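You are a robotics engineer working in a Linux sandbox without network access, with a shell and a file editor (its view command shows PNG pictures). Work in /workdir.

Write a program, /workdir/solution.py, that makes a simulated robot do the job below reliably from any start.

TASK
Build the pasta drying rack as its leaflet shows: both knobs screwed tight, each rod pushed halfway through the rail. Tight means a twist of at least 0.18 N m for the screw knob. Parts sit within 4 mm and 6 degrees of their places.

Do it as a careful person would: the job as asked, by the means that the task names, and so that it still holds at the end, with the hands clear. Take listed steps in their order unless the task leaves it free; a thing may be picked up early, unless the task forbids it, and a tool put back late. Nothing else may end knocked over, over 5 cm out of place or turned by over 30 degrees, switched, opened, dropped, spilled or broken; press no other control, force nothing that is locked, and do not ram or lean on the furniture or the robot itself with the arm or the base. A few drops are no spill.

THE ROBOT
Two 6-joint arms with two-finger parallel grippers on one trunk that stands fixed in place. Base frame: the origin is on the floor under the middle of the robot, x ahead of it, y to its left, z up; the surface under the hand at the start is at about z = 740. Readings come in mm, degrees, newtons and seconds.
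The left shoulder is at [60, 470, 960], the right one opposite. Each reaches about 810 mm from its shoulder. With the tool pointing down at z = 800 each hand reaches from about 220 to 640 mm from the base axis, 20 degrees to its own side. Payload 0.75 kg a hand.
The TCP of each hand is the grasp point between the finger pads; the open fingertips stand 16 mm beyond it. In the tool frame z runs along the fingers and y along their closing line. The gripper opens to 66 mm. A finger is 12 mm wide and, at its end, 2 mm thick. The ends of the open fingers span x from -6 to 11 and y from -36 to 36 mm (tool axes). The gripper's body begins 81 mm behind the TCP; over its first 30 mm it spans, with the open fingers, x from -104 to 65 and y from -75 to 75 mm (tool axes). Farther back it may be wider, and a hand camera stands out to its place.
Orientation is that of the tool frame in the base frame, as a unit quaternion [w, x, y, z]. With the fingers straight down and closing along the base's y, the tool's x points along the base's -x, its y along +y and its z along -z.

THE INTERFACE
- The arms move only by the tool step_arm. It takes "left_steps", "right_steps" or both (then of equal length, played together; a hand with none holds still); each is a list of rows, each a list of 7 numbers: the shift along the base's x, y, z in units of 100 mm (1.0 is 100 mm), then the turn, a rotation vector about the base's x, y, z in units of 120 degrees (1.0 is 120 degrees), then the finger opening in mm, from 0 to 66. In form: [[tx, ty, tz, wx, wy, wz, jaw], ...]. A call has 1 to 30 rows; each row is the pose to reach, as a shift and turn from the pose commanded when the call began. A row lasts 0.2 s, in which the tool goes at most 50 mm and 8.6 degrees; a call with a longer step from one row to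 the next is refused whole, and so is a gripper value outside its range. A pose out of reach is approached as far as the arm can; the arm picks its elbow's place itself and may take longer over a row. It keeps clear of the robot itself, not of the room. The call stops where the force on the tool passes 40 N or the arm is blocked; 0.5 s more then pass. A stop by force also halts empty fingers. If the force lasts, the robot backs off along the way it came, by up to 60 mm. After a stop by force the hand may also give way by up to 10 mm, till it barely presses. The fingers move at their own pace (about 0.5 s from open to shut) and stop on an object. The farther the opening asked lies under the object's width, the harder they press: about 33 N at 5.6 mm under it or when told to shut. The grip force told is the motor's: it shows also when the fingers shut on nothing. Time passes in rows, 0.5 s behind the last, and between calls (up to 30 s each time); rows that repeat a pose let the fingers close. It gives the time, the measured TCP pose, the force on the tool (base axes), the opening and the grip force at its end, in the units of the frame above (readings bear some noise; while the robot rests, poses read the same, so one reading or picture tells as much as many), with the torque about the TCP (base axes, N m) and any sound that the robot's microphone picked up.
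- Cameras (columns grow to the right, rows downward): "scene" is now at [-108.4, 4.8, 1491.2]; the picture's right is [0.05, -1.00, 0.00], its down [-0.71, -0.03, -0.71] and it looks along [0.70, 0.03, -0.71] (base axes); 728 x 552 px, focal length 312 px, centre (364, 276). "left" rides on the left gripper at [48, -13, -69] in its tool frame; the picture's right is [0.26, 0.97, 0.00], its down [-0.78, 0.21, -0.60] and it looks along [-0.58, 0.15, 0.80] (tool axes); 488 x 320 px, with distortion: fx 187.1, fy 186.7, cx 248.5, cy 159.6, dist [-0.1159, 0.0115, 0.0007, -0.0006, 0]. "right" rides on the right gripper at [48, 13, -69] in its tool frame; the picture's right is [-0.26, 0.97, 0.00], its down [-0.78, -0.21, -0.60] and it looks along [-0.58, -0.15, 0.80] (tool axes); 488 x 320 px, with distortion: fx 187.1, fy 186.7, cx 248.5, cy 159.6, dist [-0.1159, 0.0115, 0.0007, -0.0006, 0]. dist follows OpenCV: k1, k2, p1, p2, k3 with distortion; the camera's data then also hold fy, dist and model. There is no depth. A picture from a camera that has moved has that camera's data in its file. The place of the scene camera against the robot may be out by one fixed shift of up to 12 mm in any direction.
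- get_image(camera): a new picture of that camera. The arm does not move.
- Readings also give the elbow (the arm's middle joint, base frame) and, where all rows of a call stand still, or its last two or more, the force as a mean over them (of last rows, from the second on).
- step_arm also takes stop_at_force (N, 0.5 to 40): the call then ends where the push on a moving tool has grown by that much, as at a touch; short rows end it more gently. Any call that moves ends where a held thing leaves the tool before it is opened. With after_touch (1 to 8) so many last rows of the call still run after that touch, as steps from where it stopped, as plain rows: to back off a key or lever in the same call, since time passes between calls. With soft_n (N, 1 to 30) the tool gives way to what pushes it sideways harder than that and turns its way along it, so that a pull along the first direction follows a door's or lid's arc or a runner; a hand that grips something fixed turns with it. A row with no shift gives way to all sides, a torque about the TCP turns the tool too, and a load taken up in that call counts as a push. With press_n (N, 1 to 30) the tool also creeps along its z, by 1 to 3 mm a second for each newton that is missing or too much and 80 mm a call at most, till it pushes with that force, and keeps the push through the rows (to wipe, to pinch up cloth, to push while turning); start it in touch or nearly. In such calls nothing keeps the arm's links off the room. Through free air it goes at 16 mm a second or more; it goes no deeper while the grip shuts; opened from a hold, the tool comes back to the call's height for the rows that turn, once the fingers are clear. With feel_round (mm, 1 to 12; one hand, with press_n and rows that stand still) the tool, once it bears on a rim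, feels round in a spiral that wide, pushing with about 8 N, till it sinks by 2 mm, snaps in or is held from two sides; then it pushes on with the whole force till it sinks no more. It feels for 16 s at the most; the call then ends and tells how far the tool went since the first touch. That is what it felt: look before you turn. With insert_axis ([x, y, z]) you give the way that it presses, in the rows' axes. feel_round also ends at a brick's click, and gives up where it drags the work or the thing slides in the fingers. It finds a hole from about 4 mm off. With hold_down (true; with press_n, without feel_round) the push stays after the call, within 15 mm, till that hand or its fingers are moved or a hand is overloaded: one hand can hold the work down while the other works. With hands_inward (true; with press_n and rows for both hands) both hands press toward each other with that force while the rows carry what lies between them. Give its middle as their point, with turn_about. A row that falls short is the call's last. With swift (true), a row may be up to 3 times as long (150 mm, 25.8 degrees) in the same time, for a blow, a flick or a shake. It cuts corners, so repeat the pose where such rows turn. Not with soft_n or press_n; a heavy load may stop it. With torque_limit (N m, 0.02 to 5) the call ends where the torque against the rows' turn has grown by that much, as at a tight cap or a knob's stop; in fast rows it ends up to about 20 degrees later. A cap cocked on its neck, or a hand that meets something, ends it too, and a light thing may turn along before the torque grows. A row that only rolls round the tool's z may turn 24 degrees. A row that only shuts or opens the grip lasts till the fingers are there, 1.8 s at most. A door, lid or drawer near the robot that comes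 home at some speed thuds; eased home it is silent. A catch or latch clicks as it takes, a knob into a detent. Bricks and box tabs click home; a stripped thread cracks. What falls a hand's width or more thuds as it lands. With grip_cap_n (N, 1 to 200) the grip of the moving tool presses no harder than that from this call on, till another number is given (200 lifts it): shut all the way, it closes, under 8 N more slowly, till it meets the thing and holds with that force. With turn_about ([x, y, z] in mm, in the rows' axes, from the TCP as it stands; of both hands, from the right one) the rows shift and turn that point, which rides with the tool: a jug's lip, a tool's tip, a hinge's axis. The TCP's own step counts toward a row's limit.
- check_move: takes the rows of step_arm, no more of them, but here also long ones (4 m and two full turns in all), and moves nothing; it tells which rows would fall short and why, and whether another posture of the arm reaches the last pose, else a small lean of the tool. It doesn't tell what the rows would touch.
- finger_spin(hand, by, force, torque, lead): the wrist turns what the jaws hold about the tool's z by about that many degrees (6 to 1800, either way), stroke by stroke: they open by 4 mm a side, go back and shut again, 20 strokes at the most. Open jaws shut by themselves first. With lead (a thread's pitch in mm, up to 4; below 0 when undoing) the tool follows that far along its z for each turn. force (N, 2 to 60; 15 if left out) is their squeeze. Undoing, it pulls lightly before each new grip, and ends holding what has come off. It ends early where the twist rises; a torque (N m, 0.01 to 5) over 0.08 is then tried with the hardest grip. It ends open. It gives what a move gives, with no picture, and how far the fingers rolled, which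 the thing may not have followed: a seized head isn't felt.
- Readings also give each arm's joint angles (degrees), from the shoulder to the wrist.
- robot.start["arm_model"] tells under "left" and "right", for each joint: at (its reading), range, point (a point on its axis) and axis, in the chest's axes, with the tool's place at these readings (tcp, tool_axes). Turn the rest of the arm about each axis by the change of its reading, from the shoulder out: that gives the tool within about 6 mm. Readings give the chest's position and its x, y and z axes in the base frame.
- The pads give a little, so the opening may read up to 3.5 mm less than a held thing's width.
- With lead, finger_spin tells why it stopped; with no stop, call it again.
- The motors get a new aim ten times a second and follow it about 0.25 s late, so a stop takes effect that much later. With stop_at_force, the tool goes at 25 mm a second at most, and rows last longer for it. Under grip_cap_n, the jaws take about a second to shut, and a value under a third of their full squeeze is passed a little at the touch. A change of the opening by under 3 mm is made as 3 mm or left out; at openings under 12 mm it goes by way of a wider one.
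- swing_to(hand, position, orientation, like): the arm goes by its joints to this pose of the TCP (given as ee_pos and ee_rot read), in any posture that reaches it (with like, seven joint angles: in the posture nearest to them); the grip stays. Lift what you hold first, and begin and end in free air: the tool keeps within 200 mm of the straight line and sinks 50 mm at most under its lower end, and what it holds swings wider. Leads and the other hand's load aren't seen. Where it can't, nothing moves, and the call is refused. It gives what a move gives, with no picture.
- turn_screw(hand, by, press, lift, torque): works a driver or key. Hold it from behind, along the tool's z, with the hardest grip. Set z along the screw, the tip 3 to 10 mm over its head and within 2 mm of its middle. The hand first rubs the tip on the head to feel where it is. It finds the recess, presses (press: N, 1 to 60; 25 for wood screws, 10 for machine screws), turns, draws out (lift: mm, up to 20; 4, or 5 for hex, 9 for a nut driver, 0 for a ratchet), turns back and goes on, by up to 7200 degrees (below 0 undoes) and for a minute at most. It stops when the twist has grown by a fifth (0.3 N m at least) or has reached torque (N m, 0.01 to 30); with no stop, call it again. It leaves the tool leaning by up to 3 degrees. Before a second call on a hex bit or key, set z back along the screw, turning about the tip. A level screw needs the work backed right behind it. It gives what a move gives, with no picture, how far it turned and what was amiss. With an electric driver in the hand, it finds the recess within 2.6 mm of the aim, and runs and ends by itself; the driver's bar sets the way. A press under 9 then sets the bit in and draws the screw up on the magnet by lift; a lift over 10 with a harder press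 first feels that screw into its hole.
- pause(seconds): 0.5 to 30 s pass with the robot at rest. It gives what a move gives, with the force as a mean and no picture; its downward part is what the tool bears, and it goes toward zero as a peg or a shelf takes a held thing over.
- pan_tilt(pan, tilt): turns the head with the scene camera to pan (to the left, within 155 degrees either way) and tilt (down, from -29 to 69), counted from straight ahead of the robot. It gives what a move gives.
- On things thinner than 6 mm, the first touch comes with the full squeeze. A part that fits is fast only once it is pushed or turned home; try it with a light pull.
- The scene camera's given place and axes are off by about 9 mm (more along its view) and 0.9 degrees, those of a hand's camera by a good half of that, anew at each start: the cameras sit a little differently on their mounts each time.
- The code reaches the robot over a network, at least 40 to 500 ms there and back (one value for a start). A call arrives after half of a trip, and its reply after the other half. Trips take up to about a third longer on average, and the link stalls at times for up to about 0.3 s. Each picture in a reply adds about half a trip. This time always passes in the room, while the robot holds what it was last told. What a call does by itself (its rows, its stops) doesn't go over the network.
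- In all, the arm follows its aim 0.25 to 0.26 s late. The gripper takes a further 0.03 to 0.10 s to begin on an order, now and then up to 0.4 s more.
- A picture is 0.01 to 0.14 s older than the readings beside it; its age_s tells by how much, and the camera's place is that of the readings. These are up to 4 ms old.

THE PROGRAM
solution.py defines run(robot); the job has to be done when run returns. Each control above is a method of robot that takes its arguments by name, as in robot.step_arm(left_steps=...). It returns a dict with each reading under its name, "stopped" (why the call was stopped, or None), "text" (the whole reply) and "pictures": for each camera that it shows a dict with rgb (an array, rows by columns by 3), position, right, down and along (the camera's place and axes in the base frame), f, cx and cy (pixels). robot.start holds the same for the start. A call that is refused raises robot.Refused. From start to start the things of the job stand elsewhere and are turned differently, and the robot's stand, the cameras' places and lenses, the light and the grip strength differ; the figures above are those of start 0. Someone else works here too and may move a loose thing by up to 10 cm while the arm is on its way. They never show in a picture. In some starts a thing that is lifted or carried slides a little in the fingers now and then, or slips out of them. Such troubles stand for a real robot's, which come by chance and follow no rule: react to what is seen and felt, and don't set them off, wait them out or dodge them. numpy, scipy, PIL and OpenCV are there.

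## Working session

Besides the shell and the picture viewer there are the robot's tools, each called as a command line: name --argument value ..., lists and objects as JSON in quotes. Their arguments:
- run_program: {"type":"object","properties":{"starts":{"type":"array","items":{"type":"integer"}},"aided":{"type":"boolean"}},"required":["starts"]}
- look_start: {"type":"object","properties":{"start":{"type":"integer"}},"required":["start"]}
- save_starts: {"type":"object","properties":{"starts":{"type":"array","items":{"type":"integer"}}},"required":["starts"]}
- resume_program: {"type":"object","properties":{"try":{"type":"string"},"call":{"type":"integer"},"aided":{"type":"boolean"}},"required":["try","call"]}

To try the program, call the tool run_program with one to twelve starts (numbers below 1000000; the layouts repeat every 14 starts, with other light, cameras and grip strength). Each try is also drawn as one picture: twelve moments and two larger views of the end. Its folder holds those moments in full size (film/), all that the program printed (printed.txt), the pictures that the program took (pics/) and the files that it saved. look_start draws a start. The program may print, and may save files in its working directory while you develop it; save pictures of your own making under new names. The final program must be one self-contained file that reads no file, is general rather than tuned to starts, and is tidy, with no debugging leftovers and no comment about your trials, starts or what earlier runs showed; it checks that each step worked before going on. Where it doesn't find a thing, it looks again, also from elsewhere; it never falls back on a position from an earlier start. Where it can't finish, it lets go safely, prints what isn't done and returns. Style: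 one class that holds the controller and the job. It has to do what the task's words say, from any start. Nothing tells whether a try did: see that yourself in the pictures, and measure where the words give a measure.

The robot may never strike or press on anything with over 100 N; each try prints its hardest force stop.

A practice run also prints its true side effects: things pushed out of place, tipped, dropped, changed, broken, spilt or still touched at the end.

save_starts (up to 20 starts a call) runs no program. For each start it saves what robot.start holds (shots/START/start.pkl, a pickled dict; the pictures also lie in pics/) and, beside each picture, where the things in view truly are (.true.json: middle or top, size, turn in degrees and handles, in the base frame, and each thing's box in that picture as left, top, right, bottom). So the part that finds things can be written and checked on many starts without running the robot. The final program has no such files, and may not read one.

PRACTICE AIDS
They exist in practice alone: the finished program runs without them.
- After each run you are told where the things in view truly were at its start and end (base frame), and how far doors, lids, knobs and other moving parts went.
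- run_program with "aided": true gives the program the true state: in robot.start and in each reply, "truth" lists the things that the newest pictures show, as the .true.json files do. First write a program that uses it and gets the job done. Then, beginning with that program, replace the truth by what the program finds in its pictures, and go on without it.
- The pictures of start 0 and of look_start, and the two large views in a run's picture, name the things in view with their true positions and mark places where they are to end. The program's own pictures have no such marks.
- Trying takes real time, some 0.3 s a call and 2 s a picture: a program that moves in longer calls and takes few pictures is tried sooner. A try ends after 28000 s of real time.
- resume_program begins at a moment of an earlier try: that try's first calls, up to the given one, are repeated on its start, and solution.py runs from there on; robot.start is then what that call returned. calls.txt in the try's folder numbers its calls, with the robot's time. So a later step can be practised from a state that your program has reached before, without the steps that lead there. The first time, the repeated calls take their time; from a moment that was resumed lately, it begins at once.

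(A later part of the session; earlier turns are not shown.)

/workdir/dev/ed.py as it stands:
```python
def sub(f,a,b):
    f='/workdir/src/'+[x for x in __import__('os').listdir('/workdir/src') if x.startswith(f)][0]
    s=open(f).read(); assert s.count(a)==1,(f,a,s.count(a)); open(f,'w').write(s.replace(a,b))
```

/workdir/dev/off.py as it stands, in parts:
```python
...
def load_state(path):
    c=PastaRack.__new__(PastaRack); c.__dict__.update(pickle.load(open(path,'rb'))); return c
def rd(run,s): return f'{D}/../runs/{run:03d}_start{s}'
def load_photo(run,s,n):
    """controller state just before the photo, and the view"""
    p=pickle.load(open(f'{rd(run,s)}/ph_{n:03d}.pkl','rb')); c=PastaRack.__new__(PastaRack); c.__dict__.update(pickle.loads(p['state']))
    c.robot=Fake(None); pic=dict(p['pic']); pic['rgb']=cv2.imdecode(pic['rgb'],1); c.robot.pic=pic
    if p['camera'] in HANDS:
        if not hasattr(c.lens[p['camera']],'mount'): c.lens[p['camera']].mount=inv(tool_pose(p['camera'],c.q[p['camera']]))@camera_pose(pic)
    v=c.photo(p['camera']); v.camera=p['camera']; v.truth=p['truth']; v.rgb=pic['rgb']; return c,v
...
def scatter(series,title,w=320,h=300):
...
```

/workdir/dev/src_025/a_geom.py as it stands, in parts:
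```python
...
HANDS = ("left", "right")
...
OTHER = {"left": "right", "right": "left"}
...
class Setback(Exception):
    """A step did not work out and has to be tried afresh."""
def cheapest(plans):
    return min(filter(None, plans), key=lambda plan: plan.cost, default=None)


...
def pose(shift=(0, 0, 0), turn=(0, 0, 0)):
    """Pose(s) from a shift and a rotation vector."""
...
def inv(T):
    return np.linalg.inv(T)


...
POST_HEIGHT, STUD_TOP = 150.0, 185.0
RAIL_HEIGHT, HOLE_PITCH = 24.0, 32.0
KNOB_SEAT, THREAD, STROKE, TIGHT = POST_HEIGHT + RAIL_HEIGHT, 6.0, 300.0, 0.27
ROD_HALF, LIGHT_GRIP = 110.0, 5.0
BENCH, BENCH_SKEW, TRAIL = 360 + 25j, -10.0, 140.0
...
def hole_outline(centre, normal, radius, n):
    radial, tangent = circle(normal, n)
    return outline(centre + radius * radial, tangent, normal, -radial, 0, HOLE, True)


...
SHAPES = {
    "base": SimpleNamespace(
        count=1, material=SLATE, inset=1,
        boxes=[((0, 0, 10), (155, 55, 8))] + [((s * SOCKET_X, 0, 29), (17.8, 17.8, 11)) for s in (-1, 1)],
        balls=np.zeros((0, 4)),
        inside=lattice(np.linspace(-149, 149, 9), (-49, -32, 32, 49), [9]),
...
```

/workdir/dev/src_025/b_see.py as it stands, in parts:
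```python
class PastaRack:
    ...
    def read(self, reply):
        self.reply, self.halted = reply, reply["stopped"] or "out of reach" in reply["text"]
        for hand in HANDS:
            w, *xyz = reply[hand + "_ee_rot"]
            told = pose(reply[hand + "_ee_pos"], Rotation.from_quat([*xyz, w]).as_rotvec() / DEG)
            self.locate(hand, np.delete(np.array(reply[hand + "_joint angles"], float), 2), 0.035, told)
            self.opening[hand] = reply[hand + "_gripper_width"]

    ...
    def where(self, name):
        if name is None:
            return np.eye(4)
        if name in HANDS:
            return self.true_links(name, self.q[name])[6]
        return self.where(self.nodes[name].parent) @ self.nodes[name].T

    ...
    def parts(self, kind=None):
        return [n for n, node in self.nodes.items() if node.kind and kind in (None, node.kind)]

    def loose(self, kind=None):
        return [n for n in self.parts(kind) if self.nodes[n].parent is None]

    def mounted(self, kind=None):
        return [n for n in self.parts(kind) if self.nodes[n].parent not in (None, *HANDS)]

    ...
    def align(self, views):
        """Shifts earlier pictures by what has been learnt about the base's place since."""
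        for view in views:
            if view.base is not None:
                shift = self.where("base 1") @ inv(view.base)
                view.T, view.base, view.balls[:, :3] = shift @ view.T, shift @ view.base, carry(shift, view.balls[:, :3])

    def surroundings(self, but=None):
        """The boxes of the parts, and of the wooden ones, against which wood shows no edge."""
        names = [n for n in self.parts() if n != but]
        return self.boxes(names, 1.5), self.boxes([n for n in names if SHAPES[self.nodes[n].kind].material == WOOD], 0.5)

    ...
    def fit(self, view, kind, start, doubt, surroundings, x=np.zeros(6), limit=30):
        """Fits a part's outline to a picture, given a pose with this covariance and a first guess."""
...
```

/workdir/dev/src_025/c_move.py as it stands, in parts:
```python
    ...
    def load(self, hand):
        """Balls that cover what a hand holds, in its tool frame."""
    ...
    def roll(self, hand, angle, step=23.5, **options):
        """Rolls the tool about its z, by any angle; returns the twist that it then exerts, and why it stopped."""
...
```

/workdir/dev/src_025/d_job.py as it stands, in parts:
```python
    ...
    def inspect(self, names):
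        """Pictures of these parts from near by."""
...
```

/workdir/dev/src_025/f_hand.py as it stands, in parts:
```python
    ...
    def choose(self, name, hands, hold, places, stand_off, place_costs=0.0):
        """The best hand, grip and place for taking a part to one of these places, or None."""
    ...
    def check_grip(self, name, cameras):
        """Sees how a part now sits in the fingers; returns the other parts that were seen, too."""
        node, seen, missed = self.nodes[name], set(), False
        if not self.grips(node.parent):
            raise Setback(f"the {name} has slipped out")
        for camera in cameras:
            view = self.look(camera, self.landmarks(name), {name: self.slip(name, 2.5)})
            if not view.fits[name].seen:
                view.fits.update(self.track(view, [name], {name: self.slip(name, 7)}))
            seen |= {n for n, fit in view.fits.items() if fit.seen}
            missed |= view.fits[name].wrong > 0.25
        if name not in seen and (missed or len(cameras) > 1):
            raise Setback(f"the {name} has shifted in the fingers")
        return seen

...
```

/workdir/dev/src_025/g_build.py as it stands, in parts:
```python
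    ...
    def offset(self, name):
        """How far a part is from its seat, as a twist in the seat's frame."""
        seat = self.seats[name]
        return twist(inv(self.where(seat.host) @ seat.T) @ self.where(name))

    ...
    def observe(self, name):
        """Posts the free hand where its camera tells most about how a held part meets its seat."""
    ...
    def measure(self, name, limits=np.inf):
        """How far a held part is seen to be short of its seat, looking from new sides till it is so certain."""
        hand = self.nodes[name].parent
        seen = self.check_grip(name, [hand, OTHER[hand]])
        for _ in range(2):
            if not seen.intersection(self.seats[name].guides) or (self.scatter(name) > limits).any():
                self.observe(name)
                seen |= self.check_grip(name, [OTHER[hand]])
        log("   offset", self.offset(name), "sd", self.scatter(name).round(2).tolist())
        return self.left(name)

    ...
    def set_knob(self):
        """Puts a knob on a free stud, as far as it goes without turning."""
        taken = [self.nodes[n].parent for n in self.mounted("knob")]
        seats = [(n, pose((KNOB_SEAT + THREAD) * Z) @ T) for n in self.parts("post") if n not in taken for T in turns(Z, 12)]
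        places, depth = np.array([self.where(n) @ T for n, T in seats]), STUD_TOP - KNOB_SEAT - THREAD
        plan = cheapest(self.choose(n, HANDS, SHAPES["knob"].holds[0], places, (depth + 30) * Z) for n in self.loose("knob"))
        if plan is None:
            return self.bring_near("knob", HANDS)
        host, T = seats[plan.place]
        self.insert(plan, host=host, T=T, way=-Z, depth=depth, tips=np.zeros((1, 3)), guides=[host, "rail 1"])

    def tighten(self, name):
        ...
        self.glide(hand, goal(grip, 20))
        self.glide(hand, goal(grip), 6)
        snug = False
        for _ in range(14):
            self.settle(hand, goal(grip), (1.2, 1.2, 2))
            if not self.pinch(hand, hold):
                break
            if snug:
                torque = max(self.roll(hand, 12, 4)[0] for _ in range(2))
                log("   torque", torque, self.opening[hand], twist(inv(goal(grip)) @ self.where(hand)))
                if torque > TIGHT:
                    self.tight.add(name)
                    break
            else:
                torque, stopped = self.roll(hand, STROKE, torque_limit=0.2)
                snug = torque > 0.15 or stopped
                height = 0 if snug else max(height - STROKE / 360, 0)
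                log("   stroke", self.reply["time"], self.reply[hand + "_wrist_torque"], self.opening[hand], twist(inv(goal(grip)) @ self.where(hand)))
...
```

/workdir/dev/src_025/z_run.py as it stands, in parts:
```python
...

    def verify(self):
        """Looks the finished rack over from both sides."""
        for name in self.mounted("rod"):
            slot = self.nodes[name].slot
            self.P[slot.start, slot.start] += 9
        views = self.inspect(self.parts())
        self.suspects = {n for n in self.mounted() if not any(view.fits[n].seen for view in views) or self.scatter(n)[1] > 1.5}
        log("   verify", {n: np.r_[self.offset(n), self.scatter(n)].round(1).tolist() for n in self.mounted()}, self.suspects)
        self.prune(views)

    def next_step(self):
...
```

View /workdir/dev/m.png

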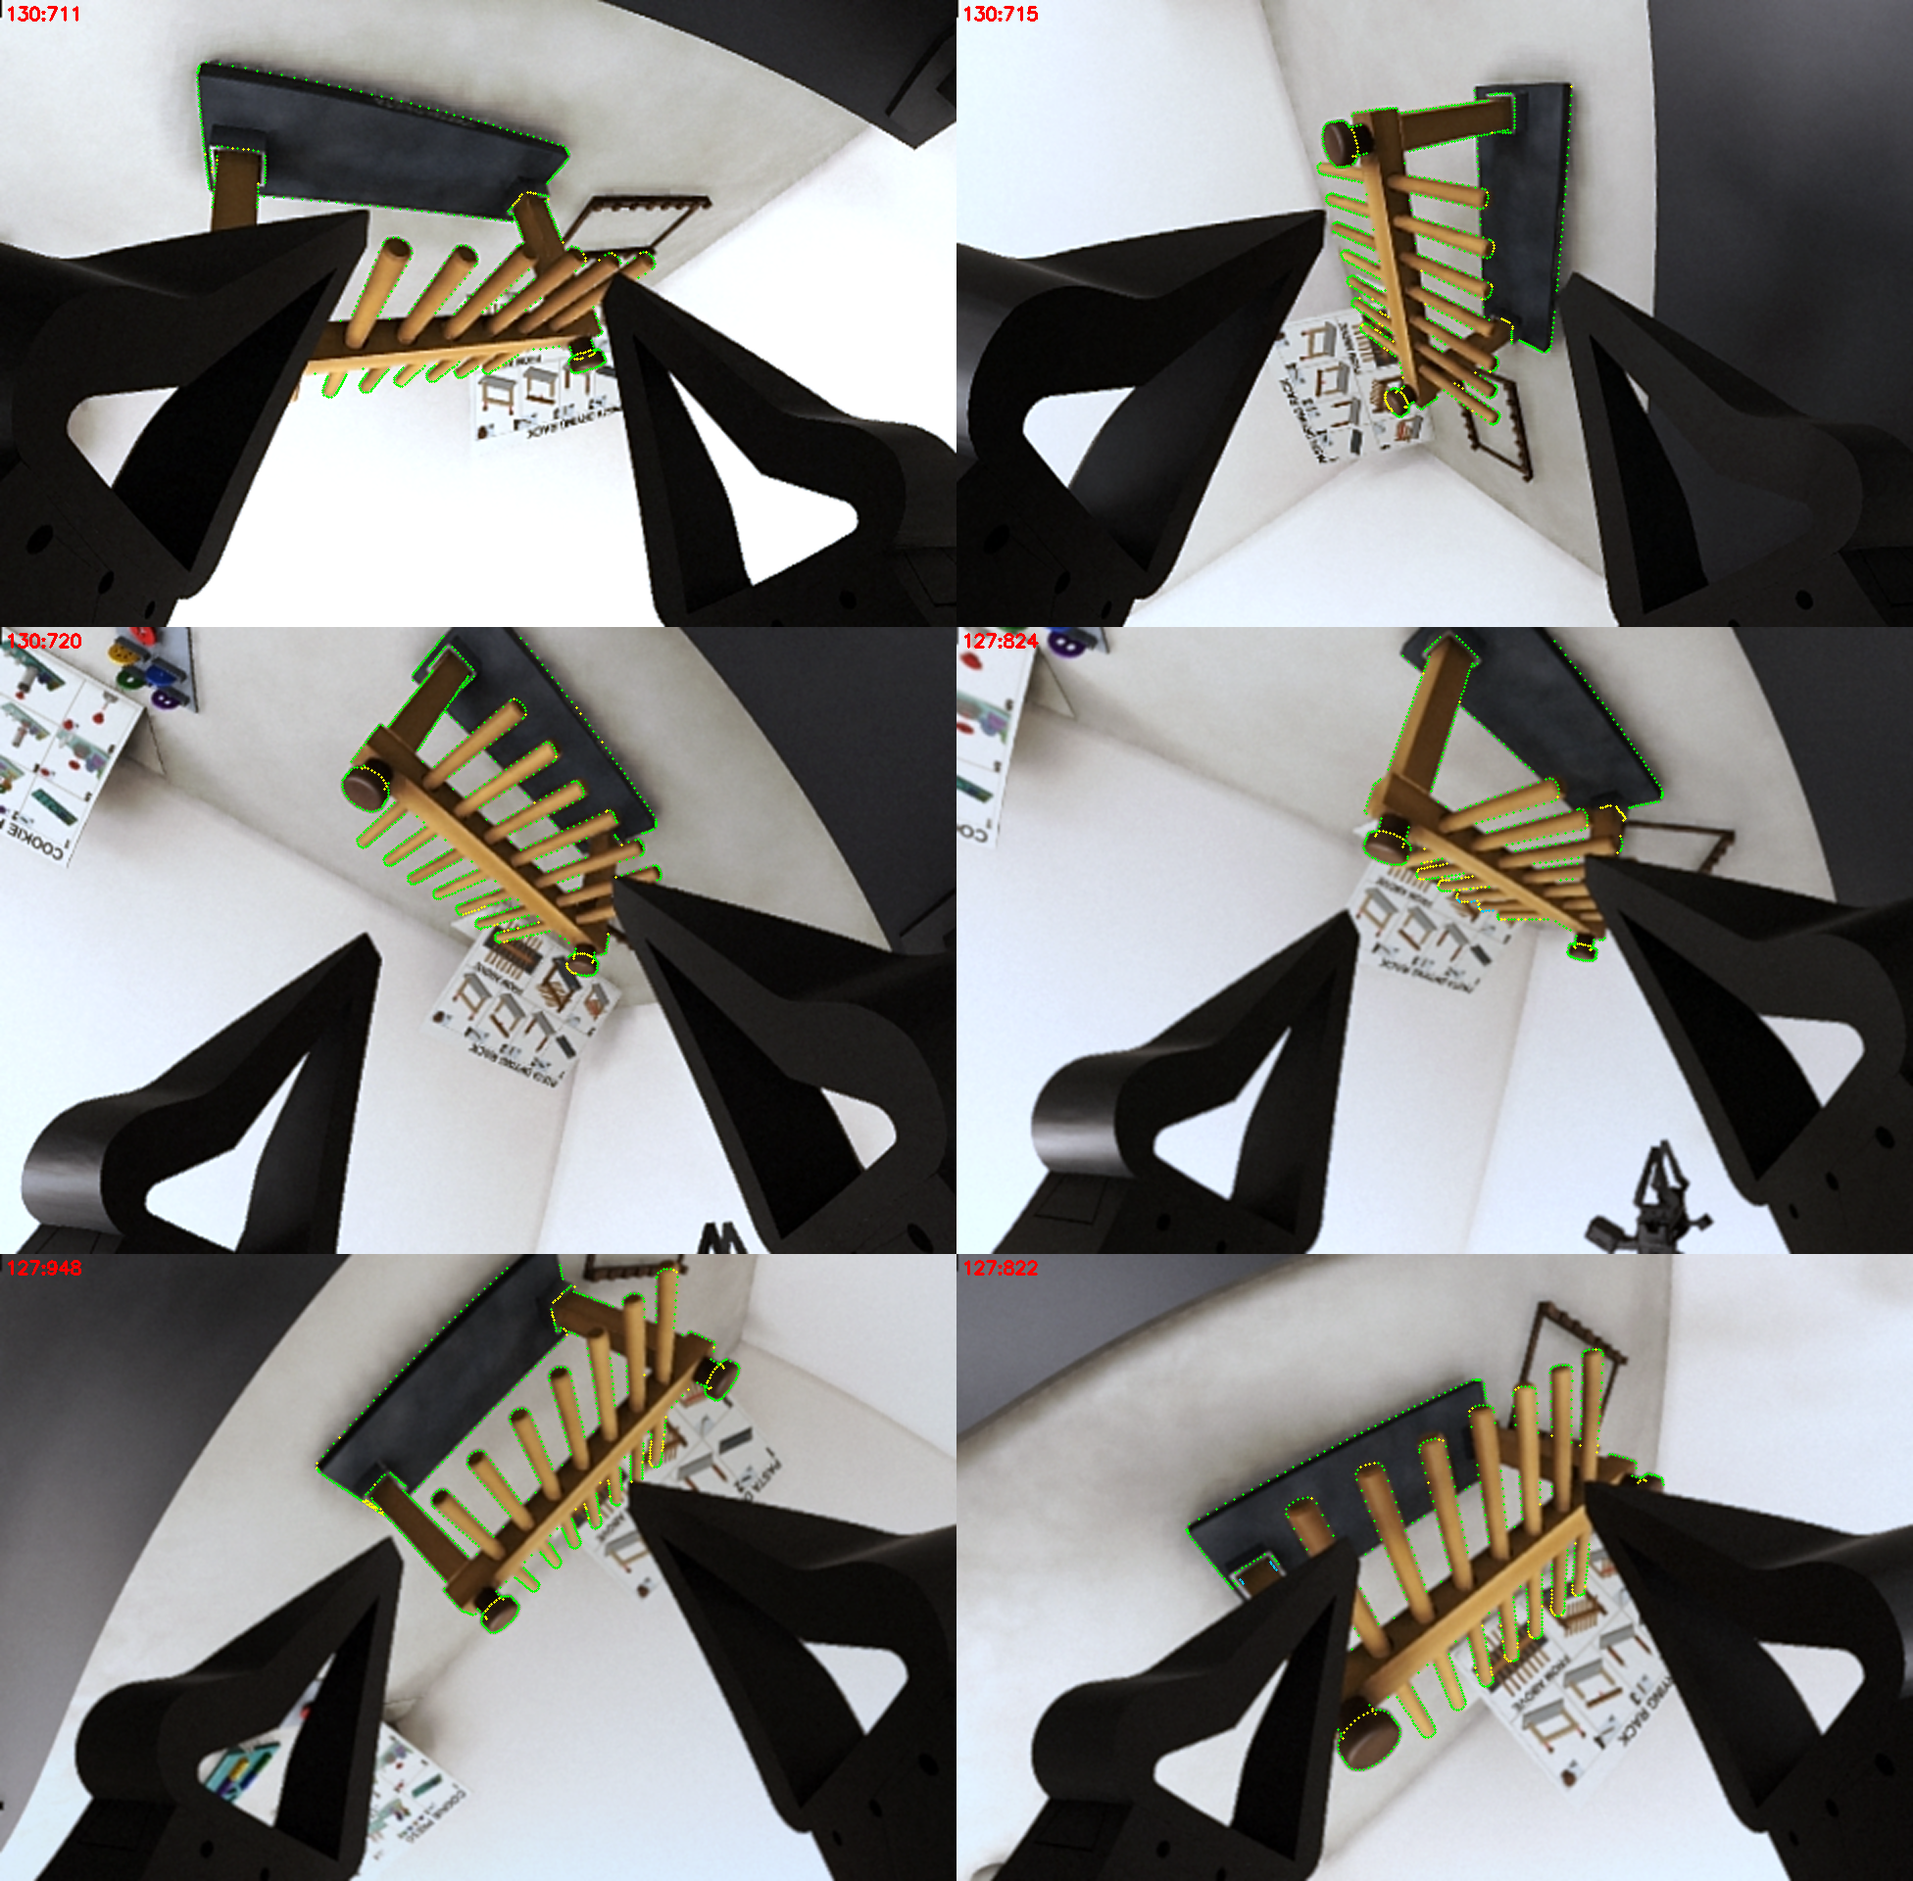

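```bash
cd /workdir/dev && cat off.py | head -60; cat > ver.py <<'EOF'
import sys,re
from off import *
run=int(sys.argv[1])
for s in map(int,sys.argv[2:]):
    log=open(rd(run,s)+'/log.txt').read()
    cks=[(m[0],int(m[1])) for m in re.findall(r'CHECKPOINT (\w+).*? call (\d+)',log)]
    for k,(tag,n) in enumerate(cks[:-1]):
        if tag!='verify': continue
        n1=cks[k+1][1]
        ns=[i for i in range(n+1,n1+1) if os.path.exists(f'{rd(run,s)}/fit_{i:03d}.pkl')]
        c=load_state(open(f'{rd(run,s)}/ck_{n1}.pkl','rb').read())
        views=[]
        for i in ns:
            _,v=load_photo(run,s,i); v.T,v.balls,v.fits=pickle.load(open(f'{rd(run,s)}/fit_{i:03d}.pkl','rb')); views.append(v)
        print('==',s,n,len(views))
        for name in c.mounted('rod'):
            T=c.where(name); x0=c.offset(name)[0]; out=[]
            for v in views:
                f=c.fit(v,'rod',T@pose(-x0*X),np.diag(np.square([4,1,1,0,.5,.5])),c.surroundings(name))
                if f.shown:
                    sd=np.sqrt(inv(f.information+inv(np.diag(np.square([4,1,1,.1,.5,.5]))))[0,0]); out.append(((inv(T@pose(-x0*X))@f.T)[0,3],sd))
            o=np.array(out); w=1/(o[:,1]**2+1)-1/17; i=np.argsort(o[:,0]); med=o[i,0][np.searchsorted(np.cumsum(w[i]),w.sum()/2)]
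            print(name,f'{x0:5.1f} med {med:5.1f}','  <<<' if abs(med-x0)>1.5 else '     ',' '.join(f'{x:5.1f}({sd:.1f})' for x,sd in out))
EOF
python3 ver.py 25 124 127 130 125 126
```

```text
# offline helpers
import pickle, json, glob, time, os
D=os.path.dirname(os.path.abspath(__file__))
exec(''.join(open(f).read() for f in sorted(glob.glob(D+'/../src/[a-z]_*.py'))))
np.set_printoptions(suppress=True,linewidth=220,precision=2)
class Fake:
    def __init__(s,start): s.start=start
    def get_image(s,camera): return {'pictures':{camera:s.pic}}
def start_of(s): return pickle.load(open(f'{D}/../shots/{s}/start.pkl','rb'))
KIND={'slate base':'base','square post':'post','drilled rail':'rail','screw knob':'knob','drying rod':'rod'}
def truth_parts(things):
    out=[]
    for t in things:
        k=KIND.get(t['name'])
        if not k: continue
        c=t['centre']; z={'rail':752,'rod':758}.get(k,740)
        out.append((k,pose([c[0],c[1],z],[0,0,t['yaw']+(90 if k=='rod' else 0)])))
    return out
def truth_of(s): return truth_parts(json.load(open(f'{D}/../shots/{s%14}/pics/000_scene.true.json'))['things'])
def overlay(view,res,z=2,balls=False):
    im=np.clip(view.image*200,0,255).astype(np.uint8); im=cv2.resize(im,None,fx=z,fy=z,interpolation=cv2.INTER_CUBIC)
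    for f in res.values():
        if not f.shown: continue
        for uv,g,b in zip(f.uv,f.good,getattr(f,'bad',~f.good)): cv2.circle(im,tuple(int(v) for v in (uv+.5)*z),1,((0,255,0) if getattr(f,'seen',1) else (0,200,255)) if g else (255,0,0) if b else (255,255,0),-1)
    if balls:
        P=carry(inv(view.T),view.balls[:,:3])
        for p,r in zip(P,view.balls[:,3]):
            if p[2]<=r*.5: continue
            u=unit(p); a=unit(np.cross(u,[0,1,0.01])); b=np.cross(u,a); d=np.linalg.norm(p)
            if d<=r: continue
            t=np.linspace(0,2*np.pi,40)[:,None]; c=u*np.sqrt(d*d-r*r)+r*(np.cos(t)*a+np.sin(t)*b)
            ok=c[:,2]>.3*np.linalg.norm(c,axis=1)
            if ok.sum()>2: cv2.polylines(im,[((project(view.lens,c[ok])+.5)*z).astype(np.int32)],False,(0,150,255),1)
    return im
def grid(ims,cols,path):
    from PIL import Image
    h=max(i.shape[0] for i in ims);w=max(i.shape[1] for i in ims)
    W=np.zeros((h*((len(ims)+cols-1)//cols),w*cols,3),np.uint8)
    for k,i in enumerate(ims): W[k//cols*h:k//cols*h+i.shape[0],k%cols*w:k%cols*w+i.shape[1]]=i
    Image.fromarray(W).save(path)
def world(s):
    c=PastaRack(Fake(start_of(s)))
    for h in HANDS: c.q[h]=HOME.copy()
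    cnt={}
    for k,T in truth_of(s):
        cnt[k]=cnt.get(k,0)+1; c.add(f'{k} {cnt[k]}',None,T,[.5]*6,k)
    c.place_rest()
    return c
def load_state(path):
    c=PastaRack.__new__(PastaRack); c.__dict__.update(pickle.load(open(path,'rb'))); return c
def rd(run,s): return f'{D}/../runs/{run:03d}_start{s}'
def load_photo(run,s,n):
    """controller state just before the photo, and the view"""
    p=pickle.load(open(f'{rd(run,s)}/ph_{n:03d}.pkl','rb')); c=PastaRack.__new__(PastaRack); c.__dict__.update(pickle.loads(p['state']))
    c.robot=Fake(None); pic=dict(p['pic']); pic['rgb']=cv2.imdecode(pic['rgb'],1); c.robot.pic=pic
    if p['camera'] in HANDS:
        if not hasattr(c.lens[p['camera']],'mount'): c.lens[p['camera']].mount=inv(tool_pose(p['camera'],c.q[p['camera']]))@camera_pose(pic)
    v=c.photo(p['camera']); v.camera=p['camera']; v.truth=p['truth']; v.rgb=pic['rgb']; return c,v
def photos(run,s): return sorted(int(f.split('ph_')[1][:-4]) for f in glob.glob(rd(run,s)+'/ph_*.pkl'))
def scatter(series,title,w=320,h=300):Traceback (most recent call last):
  File "/workdir/dev/ver.py", line 11, in <module>
    c=load_state(open(f'{rd(run,s)}/ck_{n1}.pkl','rb').read())
  File "/workdir/dev/off.py", line 50, in load_state
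    c=PastaRack.__new__(PastaRack); c.__dict__.update(pickle.load(open(path,'rb'))); return c
                                                                  ~~~~^^^^^^^^^^^
ValueError: embedded null byte
```

```bash
cd /workdir/dev && sed -i "s/load_state(open(f'{rd(run,s)}\/ck_{n1}.pkl','rb').read())/load_state(f'{rd(run,s)}\/ck_{n1}.pkl')/" ver.py && python3 ver.py 25 124 127 130 125 126
```

```text
== 124 686 6
rod 1  -3.4 med  -2.8        -2.8(0.6)  -2.7(1.2)
rod 2   0.3 med   0.4         0.4(0.6)   0.4(1.3)
rod 3  -0.6 med  -0.4        -0.4(0.6)  -0.9(3.0)  -0.8(1.4)
rod 4   1.2 med   1.3         0.8(1.3)   1.3(0.7)   1.0(0.5)   1.3(1.0)   1.4(1.7)
rod 5   1.0 med   1.0         1.4(3.1)   1.0(0.5)   1.0(2.3)   1.3(1.4)
rod 6   0.2 med   0.3        -1.8(3.4)   0.3(0.5)  -0.1(1.3)
rod 7   0.0 med  -0.2        -0.0(4.0)  -0.2(0.6)  -0.2(1.5)   0.1(1.2)
== 124 722 6
rod 1   4.0 med  -1.0   <<<  -1.0(1.0)  -2.2(0.4)   2.4(0.7)  -1.0(1.1)   2.4(0.9)
rod 2  -0.3 med  -0.3        -1.6(1.0)   2.6(1.4)  -2.0(0.8)   2.6(1.3)  -0.3(0.9)
rod 3  -1.6 med   1.6   <<<  -2.1(1.0)   2.1(1.5)   1.3(2.7)   0.9(1.4)   1.6(0.7)
rod 4   1.0 med   0.0        -0.5(1.1)   5.5(0.5)   3.1(1.3)  -0.3(0.7)   4.2(1.0)   0.0(0.9)
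rod 5  -1.1 med  -1.1        -2.1(2.4)  -1.2(1.5)   0.4(1.9)  -0.3(1.5)  -1.1(0.7)
rod 6   2.0 med   1.9         1.7(0.8)   2.0(1.6)   1.9(0.9)   0.6(1.9)   0.8(1.4)   2.0(0.7)
rod 7   1.1 med   1.0         1.0(0.8)   1.4(0.3)   0.7(0.9)  -0.5(1.8)   0.4(1.3)   1.1(0.7)
== 124 754 6
rod 1   0.9 med   0.8         0.8(1.4)   1.0(0.9)   0.8(1.2)
rod 2   0.1 med   0.0         0.1(1.0)   0.0(4.0)   0.0(0.7)
rod 3  -0.7 med  -0.9        -1.4(1.0)  -0.0(0.9)  -0.9(0.7)
rod 4   1.2 med   1.4         0.5(2.3)   1.4(0.9)   1.5(0.4)   0.6(0.5)   2.0(1.6)
rod 5   2.1 med   2.3         1.8(1.0)   2.3(0.9)
rod 6  -0.5 med  -0.7        -4.3(1.1)  -0.7(0.9)
rod 7  -0.1 med  -0.4         2.8(2.4)  -0.4(0.6)   0.0(4.0)  -0.5(1.4)  -0.0(0.8)
== 127 809 6
rod 1  -1.4 med   0.3   <<<   1.1(1.6)   0.3(1.5)   0.3(0.5)   1.8(1.7)   4.7(0.7)  -1.6(0.8)
rod 2  -0.0 med   0.2         0.7(1.4)   1.3(3.1)  -0.3(0.4)   0.2(1.1)   0.2(0.5)  -1.6(2.0)
rod 3   1.2 med   1.2         1.2(1.6)  -0.1(1.6)  -0.0(0.5)   1.2(1.6)   1.2(0.6)   1.8(2.3)
rod 4  -4.6 med   2.1   <<<   1.4(3.0)   2.1(1.0)   2.2(0.5)   0.9(3.2)   0.7(0.7)  -4.5(1.0)
rod 5  -2.7 med  -0.8   <<<  -0.9(1.6)  -0.4(1.6)   0.5(0.4)  -0.8(1.4)  -2.7(0.6)  -3.3(3.4)
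rod 6  -4.9 med   0.8   <<<   1.0(1.5)   0.8(1.2)   1.1(0.5)   0.5(3.3)  -0.7(0.8)  -0.1(1.4)
rod 7   0.9 med   0.5         1.6(1.6)   0.9(1.5)   0.3(0.4)   1.1(1.4)   0.5(0.5)  -0.3(2.4)
== 127 887 6
rod 1   1.7 med   4.2   <<<   4.8(2.6)   4.2(0.8)   5.7(0.6)   3.5(0.6)   8.0(1.0)
rod 2  -0.2 med   1.1        -2.5(3.4)   1.1(0.7)   1.8(0.3)   1.3(0.5)   0.4(0.8)   0.9(0.6)
rod 3   1.1 med   2.8   <<<   2.1(2.8)  -0.2(2.7)   5.1(1.5)   2.8(0.6)   3.1(0.9)
rod 4  -1.2 med  -4.1   <<<  -6.8(1.8)  -4.1(0.9)  -4.5(0.5)  -3.5(0.9)  -4.6(0.9)  -3.7(0.3)
rod 5  -5.8 med  -3.0   <<<  -0.5(2.5)  -3.0(0.8)  -3.4(2.0)  -2.8(0.6)  -6.6(1.0)
rod 6  -0.8 med  -3.6   <<<  -6.0(2.2)  -3.4(0.9)  -4.0(0.4)  -3.4(0.7)  -3.6(0.9)
rod 7   1.0 med   2.3         0.8(3.7)   2.6(0.7)   0.0(4.0)   2.3(0.6)  -0.6(0.8)
== 127 931 6
rod 1   2.0 med   1.9         1.8(0.6)   1.9(0.5)   1.9(1.5)
rod 2   6.4 med   0.1   <<<  -0.1(1.0)   1.0(0.9)  -0.3(1.2)   0.5(1.1)   0.1(1.4)
rod 3   1.4 med   1.4         1.1(0.6)   1.4(0.8)   1.9(1.3)
rod 4  -1.3 med  -1.1        -1.1(0.7)  -1.2(1.4)  -1.0(0.5)  -1.2(0.9)  -1.3(1.6)
rod 5  -0.0 med  -0.2        -0.2(0.6)   0.1(1.3)  -1.4(2.8)
rod 6  -0.9 med  -0.7        -0.7(0.6)  -0.7(0.5)  -1.1(1.6)
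rod 7   1.1 med   1.3         1.5(1.0)   1.3(0.6)   1.1(1.3)   1.0(1.1)
== 127 964 6
rod 1   4.3 med   1.3   <<<   1.5(1.3)   1.3(1.1)   1.9(1.3)   0.8(0.6)   7.7(1.5)
rod 2   0.4 med   0.4         0.2(1.0)   0.2(1.0)   0.4(1.0)   1.3(0.6)  -0.5(2.5)   0.7(1.1)
rod 3   0.2 med   1.1         1.8(1.3)   7.6(1.3)  -0.5(0.6)   1.1(0.7)   7.2(1.5)
rod 4  -1.6 med  -1.4         0.2(2.9)  -0.4(0.9)  -0.9(1.6)  -2.8(0.7)  -0.6(2.9)  -1.4(1.1)
rod 5  -0.1 med  -0.2        -0.2(1.2)  -6.6(1.3)  -0.7(1.0)   0.1(0.6)  -5.9(1.3)
rod 6  -1.1 med  -1.0        -1.0(1.3)  -0.1(1.0)  -0.7(1.5)  -1.5(0.8)   0.5(2.3)
rod 7   1.1 med   1.0         1.3(1.1)   1.0(1.3)   1.3(1.1)   0.5(0.6)   0.9(1.3)
== 127 1001 6
rod 1  -1.3 med  -0.6        -0.6(0.4)  -0.5(0.6)  -0.6(0.7)  -0.6(0.4)  -0.2(0.7)
rod 2  -0.1 med   1.0         1.0(0.4)   1.0(0.5)   0.0(4.0)   0.7(0.5)   0.7(0.7)   1.0(2.2)
rod 3   1.1 med   2.0         2.0(0.4)   2.3(0.6)   1.7(0.7)   1.7(0.4)   2.2(0.7)   1.7(1.6)
rod 4  -1.5 med  -2.0        -1.8(0.5)  -2.0(1.1)  -3.5(1.2)  -3.6(0.6)  -2.0(0.8)  -1.5(1.0)
rod 5  -1.4 med  -1.6        -1.2(0.4)  -1.0(0.6)  -1.6(0.5)  -2.2(0.7)  -1.6(1.9)
rod 6  -0.9 med  -1.6        -1.6(0.4)  -1.5(0.6)  -1.8(0.8)  -2.1(0.5)   0.0(4.0)  -0.7(1.2)
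rod 7   0.8 med   2.0         2.0(0.4)   2.0(0.6)   1.5(0.5)   1.7(0.7)   1.2(2.1)
== 130 708 6
rod 1   4.3 med   3.2         0.0(4.0)   5.3(1.2)   3.2(0.6)   3.6(0.8)   3.1(1.2)
rod 2  -2.6 med  -2.9        -2.3(1.5)  -1.9(0.9)  -7.3(1.3)  -2.9(0.6)  -5.8(0.9)  -2.4(1.0)
rod 3  -1.0 med  -0.5        -0.9(0.9)   0.2(0.8)  -1.5(0.9)  -0.5(0.5)  -0.3(0.7)
rod 4  -8.1 med  -4.4   <<<  -4.0(1.3)  -4.2(0.9)  -4.4(1.3)  -5.3(0.6)  -7.7(0.9)  -3.5(2.6)
rod 5   1.5 med   0.6         0.2(1.5)  -0.1(0.8)   0.3(2.4)   0.6(0.7)   2.7(0.9)   0.4(2.5)
rod 6  -1.9 med  -2.0        -2.0(0.8)  -2.6(0.8)  -1.3(0.9)  -2.0(0.6)  -1.5(2.0)  -1.7(2.8)
rod 7  -0.1 med  -0.4        -0.3(1.0)  -1.1(0.8)   0.2(0.9)  -0.4(0.7)  -0.6(0.7)   0.8(2.3)
== 130 783 6
rod 1  -0.1 med   0.4         0.2(1.0)   0.6(1.8)   0.5(0.8)   0.0(4.0)   0.1(2.5)   0.4(1.1)
rod 2   0.0 med  -0.4        -0.3(1.2)  -0.4(0.4)  -0.3(2.7)  -0.8(2.9)
rod 3  -1.3 med  -1.3        -1.1(1.6)  -0.8(0.5)  -1.3(0.3)  -1.4(1.2)  -1.3(1.6)
rod 4   1.4 med   1.1         1.1(1.4)   1.2(0.3)   0.9(1.2)   1.0(1.4)
rod 5   0.9 med   1.2         1.0(1.6)   1.2(0.3)   0.9(1.3)   1.1(1.6)
rod 6  -1.3 med  -1.7        -1.6(3.2)  -1.7(0.4)  -2.1(1.6)  -0.7(1.0)  -1.7(3.2)
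rod 7   0.6 med   0.1         0.1(1.6)   0.1(0.3)   6.4(1.4)   0.5(1.7)
== 125 821 6
rod 1  -0.5 med   0.6         0.6(0.4)  -0.5(1.5)   0.0(4.0)   1.0(3.5)  -0.6(1.2)
rod 2  -0.4 med  -0.6        -0.0(3.2)  -1.1(0.5)   0.5(1.2)  -0.6(2.2)  -0.0(1.1)
rod 3   0.8 med   0.7         0.8(3.6)   0.7(0.5)   1.2(2.2)   1.0(0.9)
rod 4   0.8 med   0.8        -0.4(3.6)   0.8(0.5)   0.1(2.3)  -0.6(2.3)
rod 5  -1.9 med  -2.0        -2.4(2.0)  -2.0(0.7)  -2.3(0.8)  -1.9(1.1)  -2.1(1.3)  -1.8(0.8)
rod 6   1.7 med   1.7         0.0(4.0)   1.5(0.7)   2.2(0.9)   1.9(0.9)   0.5(3.2)   1.7(0.9)
rod 7  -2.1 med  -2.5        -1.4(3.2)  -2.1(0.5)  -2.6(0.7)  -1.9(1.9)  -2.5(1.0)
== 126 748 6
rod 1  -1.1 med  -1.9        -1.2(1.4)  -2.1(0.8)  -1.9(0.8)  -1.5(1.6)  -0.9(0.8)
rod 2  -1.4 med  -0.9        -0.9(0.9)  -0.5(0.6)  -1.7(0.9)  -1.3(3.3)  -1.6(0.7)
rod 3  -1.2 med  -0.2        -0.6(1.3)  -0.2(0.9)  -0.1(0.8)  -0.9(1.8)  -1.8(0.8)
rod 4   2.8 med  -0.2   <<<  -0.5(1.2)  -0.2(0.8)  -0.2(0.8)   0.1(2.0)   2.8(0.8)
rod 5  -1.5 med  -0.5         0.8(1.1)   1.2(0.6)  -2.2(0.9)  -0.5(2.0)  -2.0(0.7)
rod 6  -1.0 med  -0.1        -0.0(4.0)   0.2(0.8)  -0.1(0.7)  -3.5(0.9)   0.1(3.1)  -0.8(0.6)
rod 7  -0.9 med  -1.7        -1.7(1.0)  -2.2(0.6)   1.6(0.9)  -0.5(3.4)  -0.9(0.7)
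== 126 784 6
rod 1  -1.0 med  -0.7        -0.2(2.2)  -0.7(0.8)   0.4(2.8)   0.7(0.3)  -1.0(0.4)  -1.0(0.8)
rod 2  -1.1 med  -1.3        -1.6(0.7)  -1.4(2.5)  -1.3(0.5)  -0.8(0.8)
rod 3  -1.0 med  -1.2        -1.5(0.8)  -1.2(3.1)  -1.2(0.3)  -1.0(0.4)
rod 4   0.8 med   0.9         4.7(0.9)   0.7(3.3)   0.9(0.5)   1.1(0.5)   0.6(0.7)
rod 5   0.9 med  -2.1   <<<  -3.3(0.8)  -0.3(1.5)  -2.1(0.5)   0.9(0.7)
rod 6  -0.3 med  -0.9        -1.0(0.5)  -0.9(0.7)   0.5(3.0)  -3.7(0.8)   0.4(0.9)  -0.4(0.7)
rod 7  -1.4 med  -1.3        -0.8(0.7)   0.2(1.5)  -1.3(0.4)  -1.5(0.7)
```

```bash
cd /workdir/dev && cat ed.py && python3 - <<'EOF'
from ed import sub
sub('g','''                torque = max(self.roll(hand, 12, 4)[0] for _ in range(2))
''','''                torque = np.mean([self.roll(hand, 8, 4)[0] for _ in range(4)][1:])
''')
sub('a','''KNOB_SEAT, THREAD, STROKE, TIGHT = POST_HEIGHT + RAIL_HEIGHT, 6.0, 300.0, 0.27
''','''KNOB_SEAT, THREAD, STROKE = POST_HEIGHT + RAIL_HEIGHT, 6.0, 300.0
TIGHT = 0.18 + 0.055  # N m: what the knob needs, and the wrist's own friction
''')
sub('f','''        """Sees how a part now sits in the fingers; returns the other parts that were seen, too."""''',
'''        """Sees how a part now sits in the fingers; returns all the parts that were seen."""''')
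sub('f','''        if name not in seen and (missed or len(cameras) > 1):''','''        if missed and name not in seen:''')
sub('g','''            if not seen.intersection(self.seats[name].guides) or (self.scatter(name) > limits).any():
                self.observe(name)
                seen |= self.check_grip(name, [OTHER[hand]])
''','''            if name not in seen or not seen.intersection(self.seats[name].guides) or (self.scatter(name) > limits).any():
                self.observe(name)
                seen |= self.check_grip(name, [OTHER[hand]])
        if name not in seen:
            raise Setback(f"the {name} can't be seen in the fingers")
''')
sub('g','''        """Puts a knob on a free stud, as far as it goes without turning."""''','''        """Puts a knob on a free stud, as far as it goes without turning; the left knob is meant for the left stud."""''')
sub('g','''        plan = cheapest(self.choose(n, HANDS, SHAPES["knob"].holds[0], places, (depth + 30) * Z) for n in self.loose("knob"))
''','''        ys = {n: self.where(n)[1, 3] for n in self.loose("knob")}
        plan = cheapest(self.choose(n, HANDS, SHAPES["knob"].holds[0], places, (depth + 30) * Z,
                                    -np.clip((y - np.mean(list(ys.values()))) * places[:, 1, 3] / 1e4, -1, 1)) for n, y in ys.items())
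''')
sub('z','''    def verify(self):''','''    def gauge(self, name, views):
        """Takes the median of what these pictures tell of how far a rod is through; one alone may mistake its end."""
        T, doubt = self.where(name), np.diag(np.square([4, 1, 1, 0.1, 0.5, 0.5]))
        fits = [fit for view in views for fit in [self.fit(view, "rod", T, doubt, self.surroundings(name))] if fit.shown]
        shifts = np.array([(inv(T) @ fit.T)[0, 3] for fit in fits])
        weights = [1 / (1 + inv(fit.information + inv(doubt))[0, 0]) - 1 / (1 + doubt[0, 0]) for fit in fits]
        self.nodes[name].T = self.nodes[name].T @ pose(min([0, *shifts], key=lambda s: np.abs(s - shifts) @ weights) * X)

    def verify(self):''')
sub('z','''        views = self.inspect(self.parts())
''','''        views = self.inspect(self.parts())
        self.align(views)
        for name in self.mounted("rod"):
            self.gauge(name, views)
''')
EOF
cat > ver.py <<'EOF'
import sys,re
from off import *
run=int(sys.argv[1])
for s in map(int,sys.argv[2:]):
    log=open(rd(run,s)+'/log.txt').read()
    cks=[(m[0],int(m[1])) for m in re.findall(r'CHECKPOINT (\w+).*? call (\d+)',log)]
    for k,(tag,n) in enumerate(cks[:-1]):
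        if tag!='verify': continue
        n1=cks[k+1][1]
        ns=[i for i in range(n+1,n1+1) if os.path.exists(f'{rd(run,s)}/fit_{i:03d}.pkl')]
        c=load_state(f'{rd(run,s)}/ck_{n1}.pkl')
        views=[]
        for i in ns:
            b,v=load_photo(run,s,i); v.T,v.balls,v.fits=pickle.load(open(f'{rd(run,s)}/fit_{i:03d}.pkl','rb'))
            if views: views[-1].base=b.where('base 1')
            views.append(v)
        v.base=c.where('base 1'); c.align(views)
        b=load_state(f'{rd(run,s)}/ck_{n}.pkl')
        R=c.mounted('rod'); x0=np.array([c.offset(r)[0] for r in R])
        for r in R: c.gauge(r,views)
        x1=np.array([c.offset(r)[0] for r in R])
        print(s,n,'before',np.array([b.offset(r)[0] for r in R]).round(1),' filter',x0.round(1),' median',x1.round(1),(abs(x0)>2.5).sum(),(abs(x1)>2.5).sum())
EOF
python3 ver.py 25 124 125 126 127 128 129 130 131 132 133 134 135
```

```text
def sub(f,a,b):
    f='/workdir/src/'+[x for x in __import__('os').listdir('/workdir/src') if x.startswith(f)][0]
    s=open(f).read(); assert s.count(a)==1,(f,a,s.count(a)); open(f,'w').write(s.replace(a,b))
124 686 before [-1.1  0.1 -0.6  1.4  0.7 -0.2  0.3]  filter [-3.4  0.3 -0.6  1.2  1.   0.2  0. ]  median [-2.9  0.6 -0.3  1.3  0.9  0.5 -0. ] 1 1
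124 722 before [ 1.3  0.2 -0.6  1.1  1.1  0.1 -0.1]  filter [ 4.  -0.3 -1.6  1.  -1.1  2.   1.1]  median [ 2.6 -0.3 -2.6  1.1 -1.1  0.1 -0. ] 1 2
124 754 before [ 1.1 -0.4 -1.7  1.  -1.   1.9  1.1]  filter [ 0.9  0.1 -0.7  1.2  2.1 -0.5 -0.1]  median [ 0.9  0.1 -1.   1.6  2.8 -1.2 -0. ] 0 1
125 821 before [ 0.1 -1.2  1.1  0.7 -1.8  1.5 -2.4]  filter [-0.5 -0.4  0.8  0.8 -1.9  1.7 -2.1]  median [ 0.3 -0.9  0.7  0.7 -1.9  1.8 -2.1] 0 0
126 748 before [-1.  -1.3 -0.8  1.3  0.4 -0.2 -1.4]  filter [-1.1 -1.4 -1.2  2.8 -1.5 -1.  -0.9]  median [-1.2 -1.4 -1.1  0.7 -0.6 -0.8 -1.2] 1 0
126 784 before [-1.2 -1.3 -1.1  0.7 -1.5 -1.  -0.9]  filter [-1.  -1.1 -1.   0.8  0.9 -0.3 -1.4]  median [-1.  -1.3 -1.1  0.8 -1.9 -0.7 -1.3] 0 0
127 809 before [ 1.1  0.1  1.   0.9 -0.1 -0.6  0.2]  filter [-1.4 -0.   1.2 -4.6 -2.7 -4.9  0.9]  median [ 1.3  0.1  1.3  0.3 -1.1 -1.1  0.8] 3 0
127 887 before [-1.   0.1  1.4 -0.8 -0.8 -0.4  1.1]  filter [ 1.7 -0.2  1.1 -1.2 -5.8 -0.8  1. ]  median [ 2.   0.2  1.3 -1.3 -4.1 -0.8  1.3] 1 1
127 931 before [ 1.7 -0.2  1.1 -1.1 -0.1 -0.8  1. ]  filter [ 2.   6.4  1.4 -1.3 -0.  -0.9  1.1]  median [ 2.   0.2  1.3 -1.2 -0.1 -0.8  1.1] 1 0
127 964 before [ 2.  -0.3  1.4 -1.3 -0.  -0.9  1.1]  filter [ 4.3  0.4  0.2 -1.6 -0.1 -1.1  1.1]  median [ 2.4  0.1  1.1 -1.4 -0.3 -1.1  1.1] 1 0
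127 1001 before [-1.4  0.4  0.3 -1.7 -0.2 -1.2  1.1]  filter [-1.3 -0.1  1.1 -1.5 -1.4 -0.9  0.8]  median [-1.3 -0.   1.1 -1.4 -0.5 -1.   1. ] 0 0
128 854 before [ 0.1 -0.8 -0.3  1.1 -1.7 -0.   0.7]  filter [-0.2 -0.8 -0.7  1.1 -1.6 -0.1  0.7]  median [-0.1 -0.8 -0.7  1.1 -1.5  0.   0.7] 0 0
129 743 before [-0.5  0.5  0.7 -0.5  2.  -0.3  0.1]  filter [-0.6  0.6  0.8 -0.5  2.4 -0.1  0.7]  median [-0.8  0.4  1.  -0.6  2.5 -0.5  0.7] 0 1
130 708 before [ 1.  -0.6 -1.5  1.   0.5 -2.2 -0.5]  filter [ 4.3 -2.6 -1.  -8.1  1.5 -1.9 -0.1]  median [ 3.9 -3.5 -0.7 -5.6  1.1 -1.7 -0.1] 3 3
130 783 before [ 0.  -0.1 -1.   1.4  1.5 -1.8 -0.1]  filter [-0.1  0.  -1.3  1.4  0.9 -1.3  0.6]  median [-0.2  0.2 -1.2  1.3  0.9 -1.2 -0.1] 0 0
131 727 before [-0.9 -0.5 -1.2  0.5  0.7  1.8 -0.4]  filter [-0.7 -0.7  0.4  0.7  1.4  1.7 -0.5]  median [-0.8 -0.9 -0.   0.7  1.3  1.4 -0.6] 0 0
132 783 before [-0.4 -0.9 -0.2  0.6  0.9 -1.2  0. ]  filter [-0.  -1.5 -0.4  1.5  1.6 -1.1  0.3]  median [ 0.3 -1.7 -0.2  1.3  1.4 -1.8  0.3] 0 0
133 674 before [-0.3 -0.6 -0.9 -1.4  0.3  0.1 -0.2]  filter [ 0.2  0.  -0.9 -0.9  0.5 -0.2 -0.7]  median [ 0.1 -0.1 -0.8 -0.8  0.5 -0.2 -0.6] 0 0
134 809 before [ 1.2 -2.  -1.2 -0.8  0.8  0.1 -0.8]  filter [ 1.6 -0.3 -0.7 -1.   0.6 -0.3 -1.2]  median [ 1.6 -0.3 -0.6 -1.   0.6 -0.1 -1.3] 0 0
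135 739 before [-0.9  1.5  0.2 -0.5 -1.3  0.4  1. ]  filter [-1.1  0.5  1.1 -0.3 -1.7  1.5  1.4]  median [-1.7  0.6  1.6 -0.2 -2.   1.9  0.7] 0 0
```

```bash
cd /workdir/dev && cat > ver2.py <<'EOF'
import sys,re
from off import *
run=25; data=[]
for s in range(124,136):
    log=open(rd(run,s)+'/log.txt').read()
    cks=[(m[0],int(m[1])) for m in re.findall(r'CHECKPOINT (\w+).*? call (\d+)',log)]
    for k,(tag,n) in enumerate(cks[:-1]):
        if tag!='verify': continue
        n1=cks[k+1][1]
        ns=[i for i in range(n+1,n1+1) if os.path.exists(f'{rd(run,s)}/fit_{i:03d}.pkl')]
        c=load_state(f'{rd(run,s)}/ck_{n1}.pkl'); views=[]
        for i in ns:
            b,v=load_photo(run,s,i); v.T,v.balls,v.fits=pickle.load(open(f'{rd(run,s)}/fit_{i:03d}.pkl','rb'))
            if views: views[-1].base=b.where('base 1')
            views.append(v)
        v.base=c.where('base 1'); c.align(views); data.append((s,n,c,views))
O=SHAPES['rod'].outline
for tag,extra in [('plain',None),('rim',(109.6,5.5)),('rim2',(109.3,5.7)),('rim3',(109.9,5.2))]:
    SHAPES['rod'].outline=O if extra is None else np.vstack([O]+[hole_outline(extra[0]*n,n,extra[1],16) for n in (X,-X)])
    dev=[]; meds=[]
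    for s,n,c,views in data:
        c.rng=np.random.default_rng(1)
        for name in c.mounted('rod'):
            T=c.where(name)@pose(-c.offset(name)[0]*X); D=np.diag(np.square([4,1,1,.1,.5,.5])); out=[]
            for v in views:
              for x0 in (-3,3):
                f=c.fit(v,'rod',T@pose(x0*X),D,c.surroundings(name))
                if f.shown: out.append(((inv(T)@f.T)[0,3],np.sqrt(inv(f.information+inv(D))[0,0])))
            o=np.array(out); w=1/(o[:,1]**2+1)-1/17; med=min(o[:,0],key=lambda x:np.abs(x-o[:,0])@w)
            dev+=list((o[:,0]-med)[o[:,1]<1.3]); meds.append(med*np.sign(T[0,0]))
    dev=np.abs(dev); print(tag,len(dev),'median dev',np.median(dev).round(2),'>2',(dev>2).mean().round(3),'>3.5',(dev>3.5).mean().round(3),'mean x',np.mean(meds).round(2),'n>2.5',(np.abs(meds)>2.5).sum())
EOF
python3 ver2.py
```

```text
plain 894 median dev 0.21 >2 0.097 >3.5 0.034 mean x 0.52 n>2.5 6
rim 990 median dev 0.22 >2 0.04 >3.5 0.006 mean x 0.33 n>2.5 4
rim2 990 median dev 0.23 >2 0.072 >3.5 0.009 mean x 0.29 n>2.5 4
rim3 995 median dev 0.22 >2 0.035 >3.5 0.01 mean x 0.37 n>2.5 4
```

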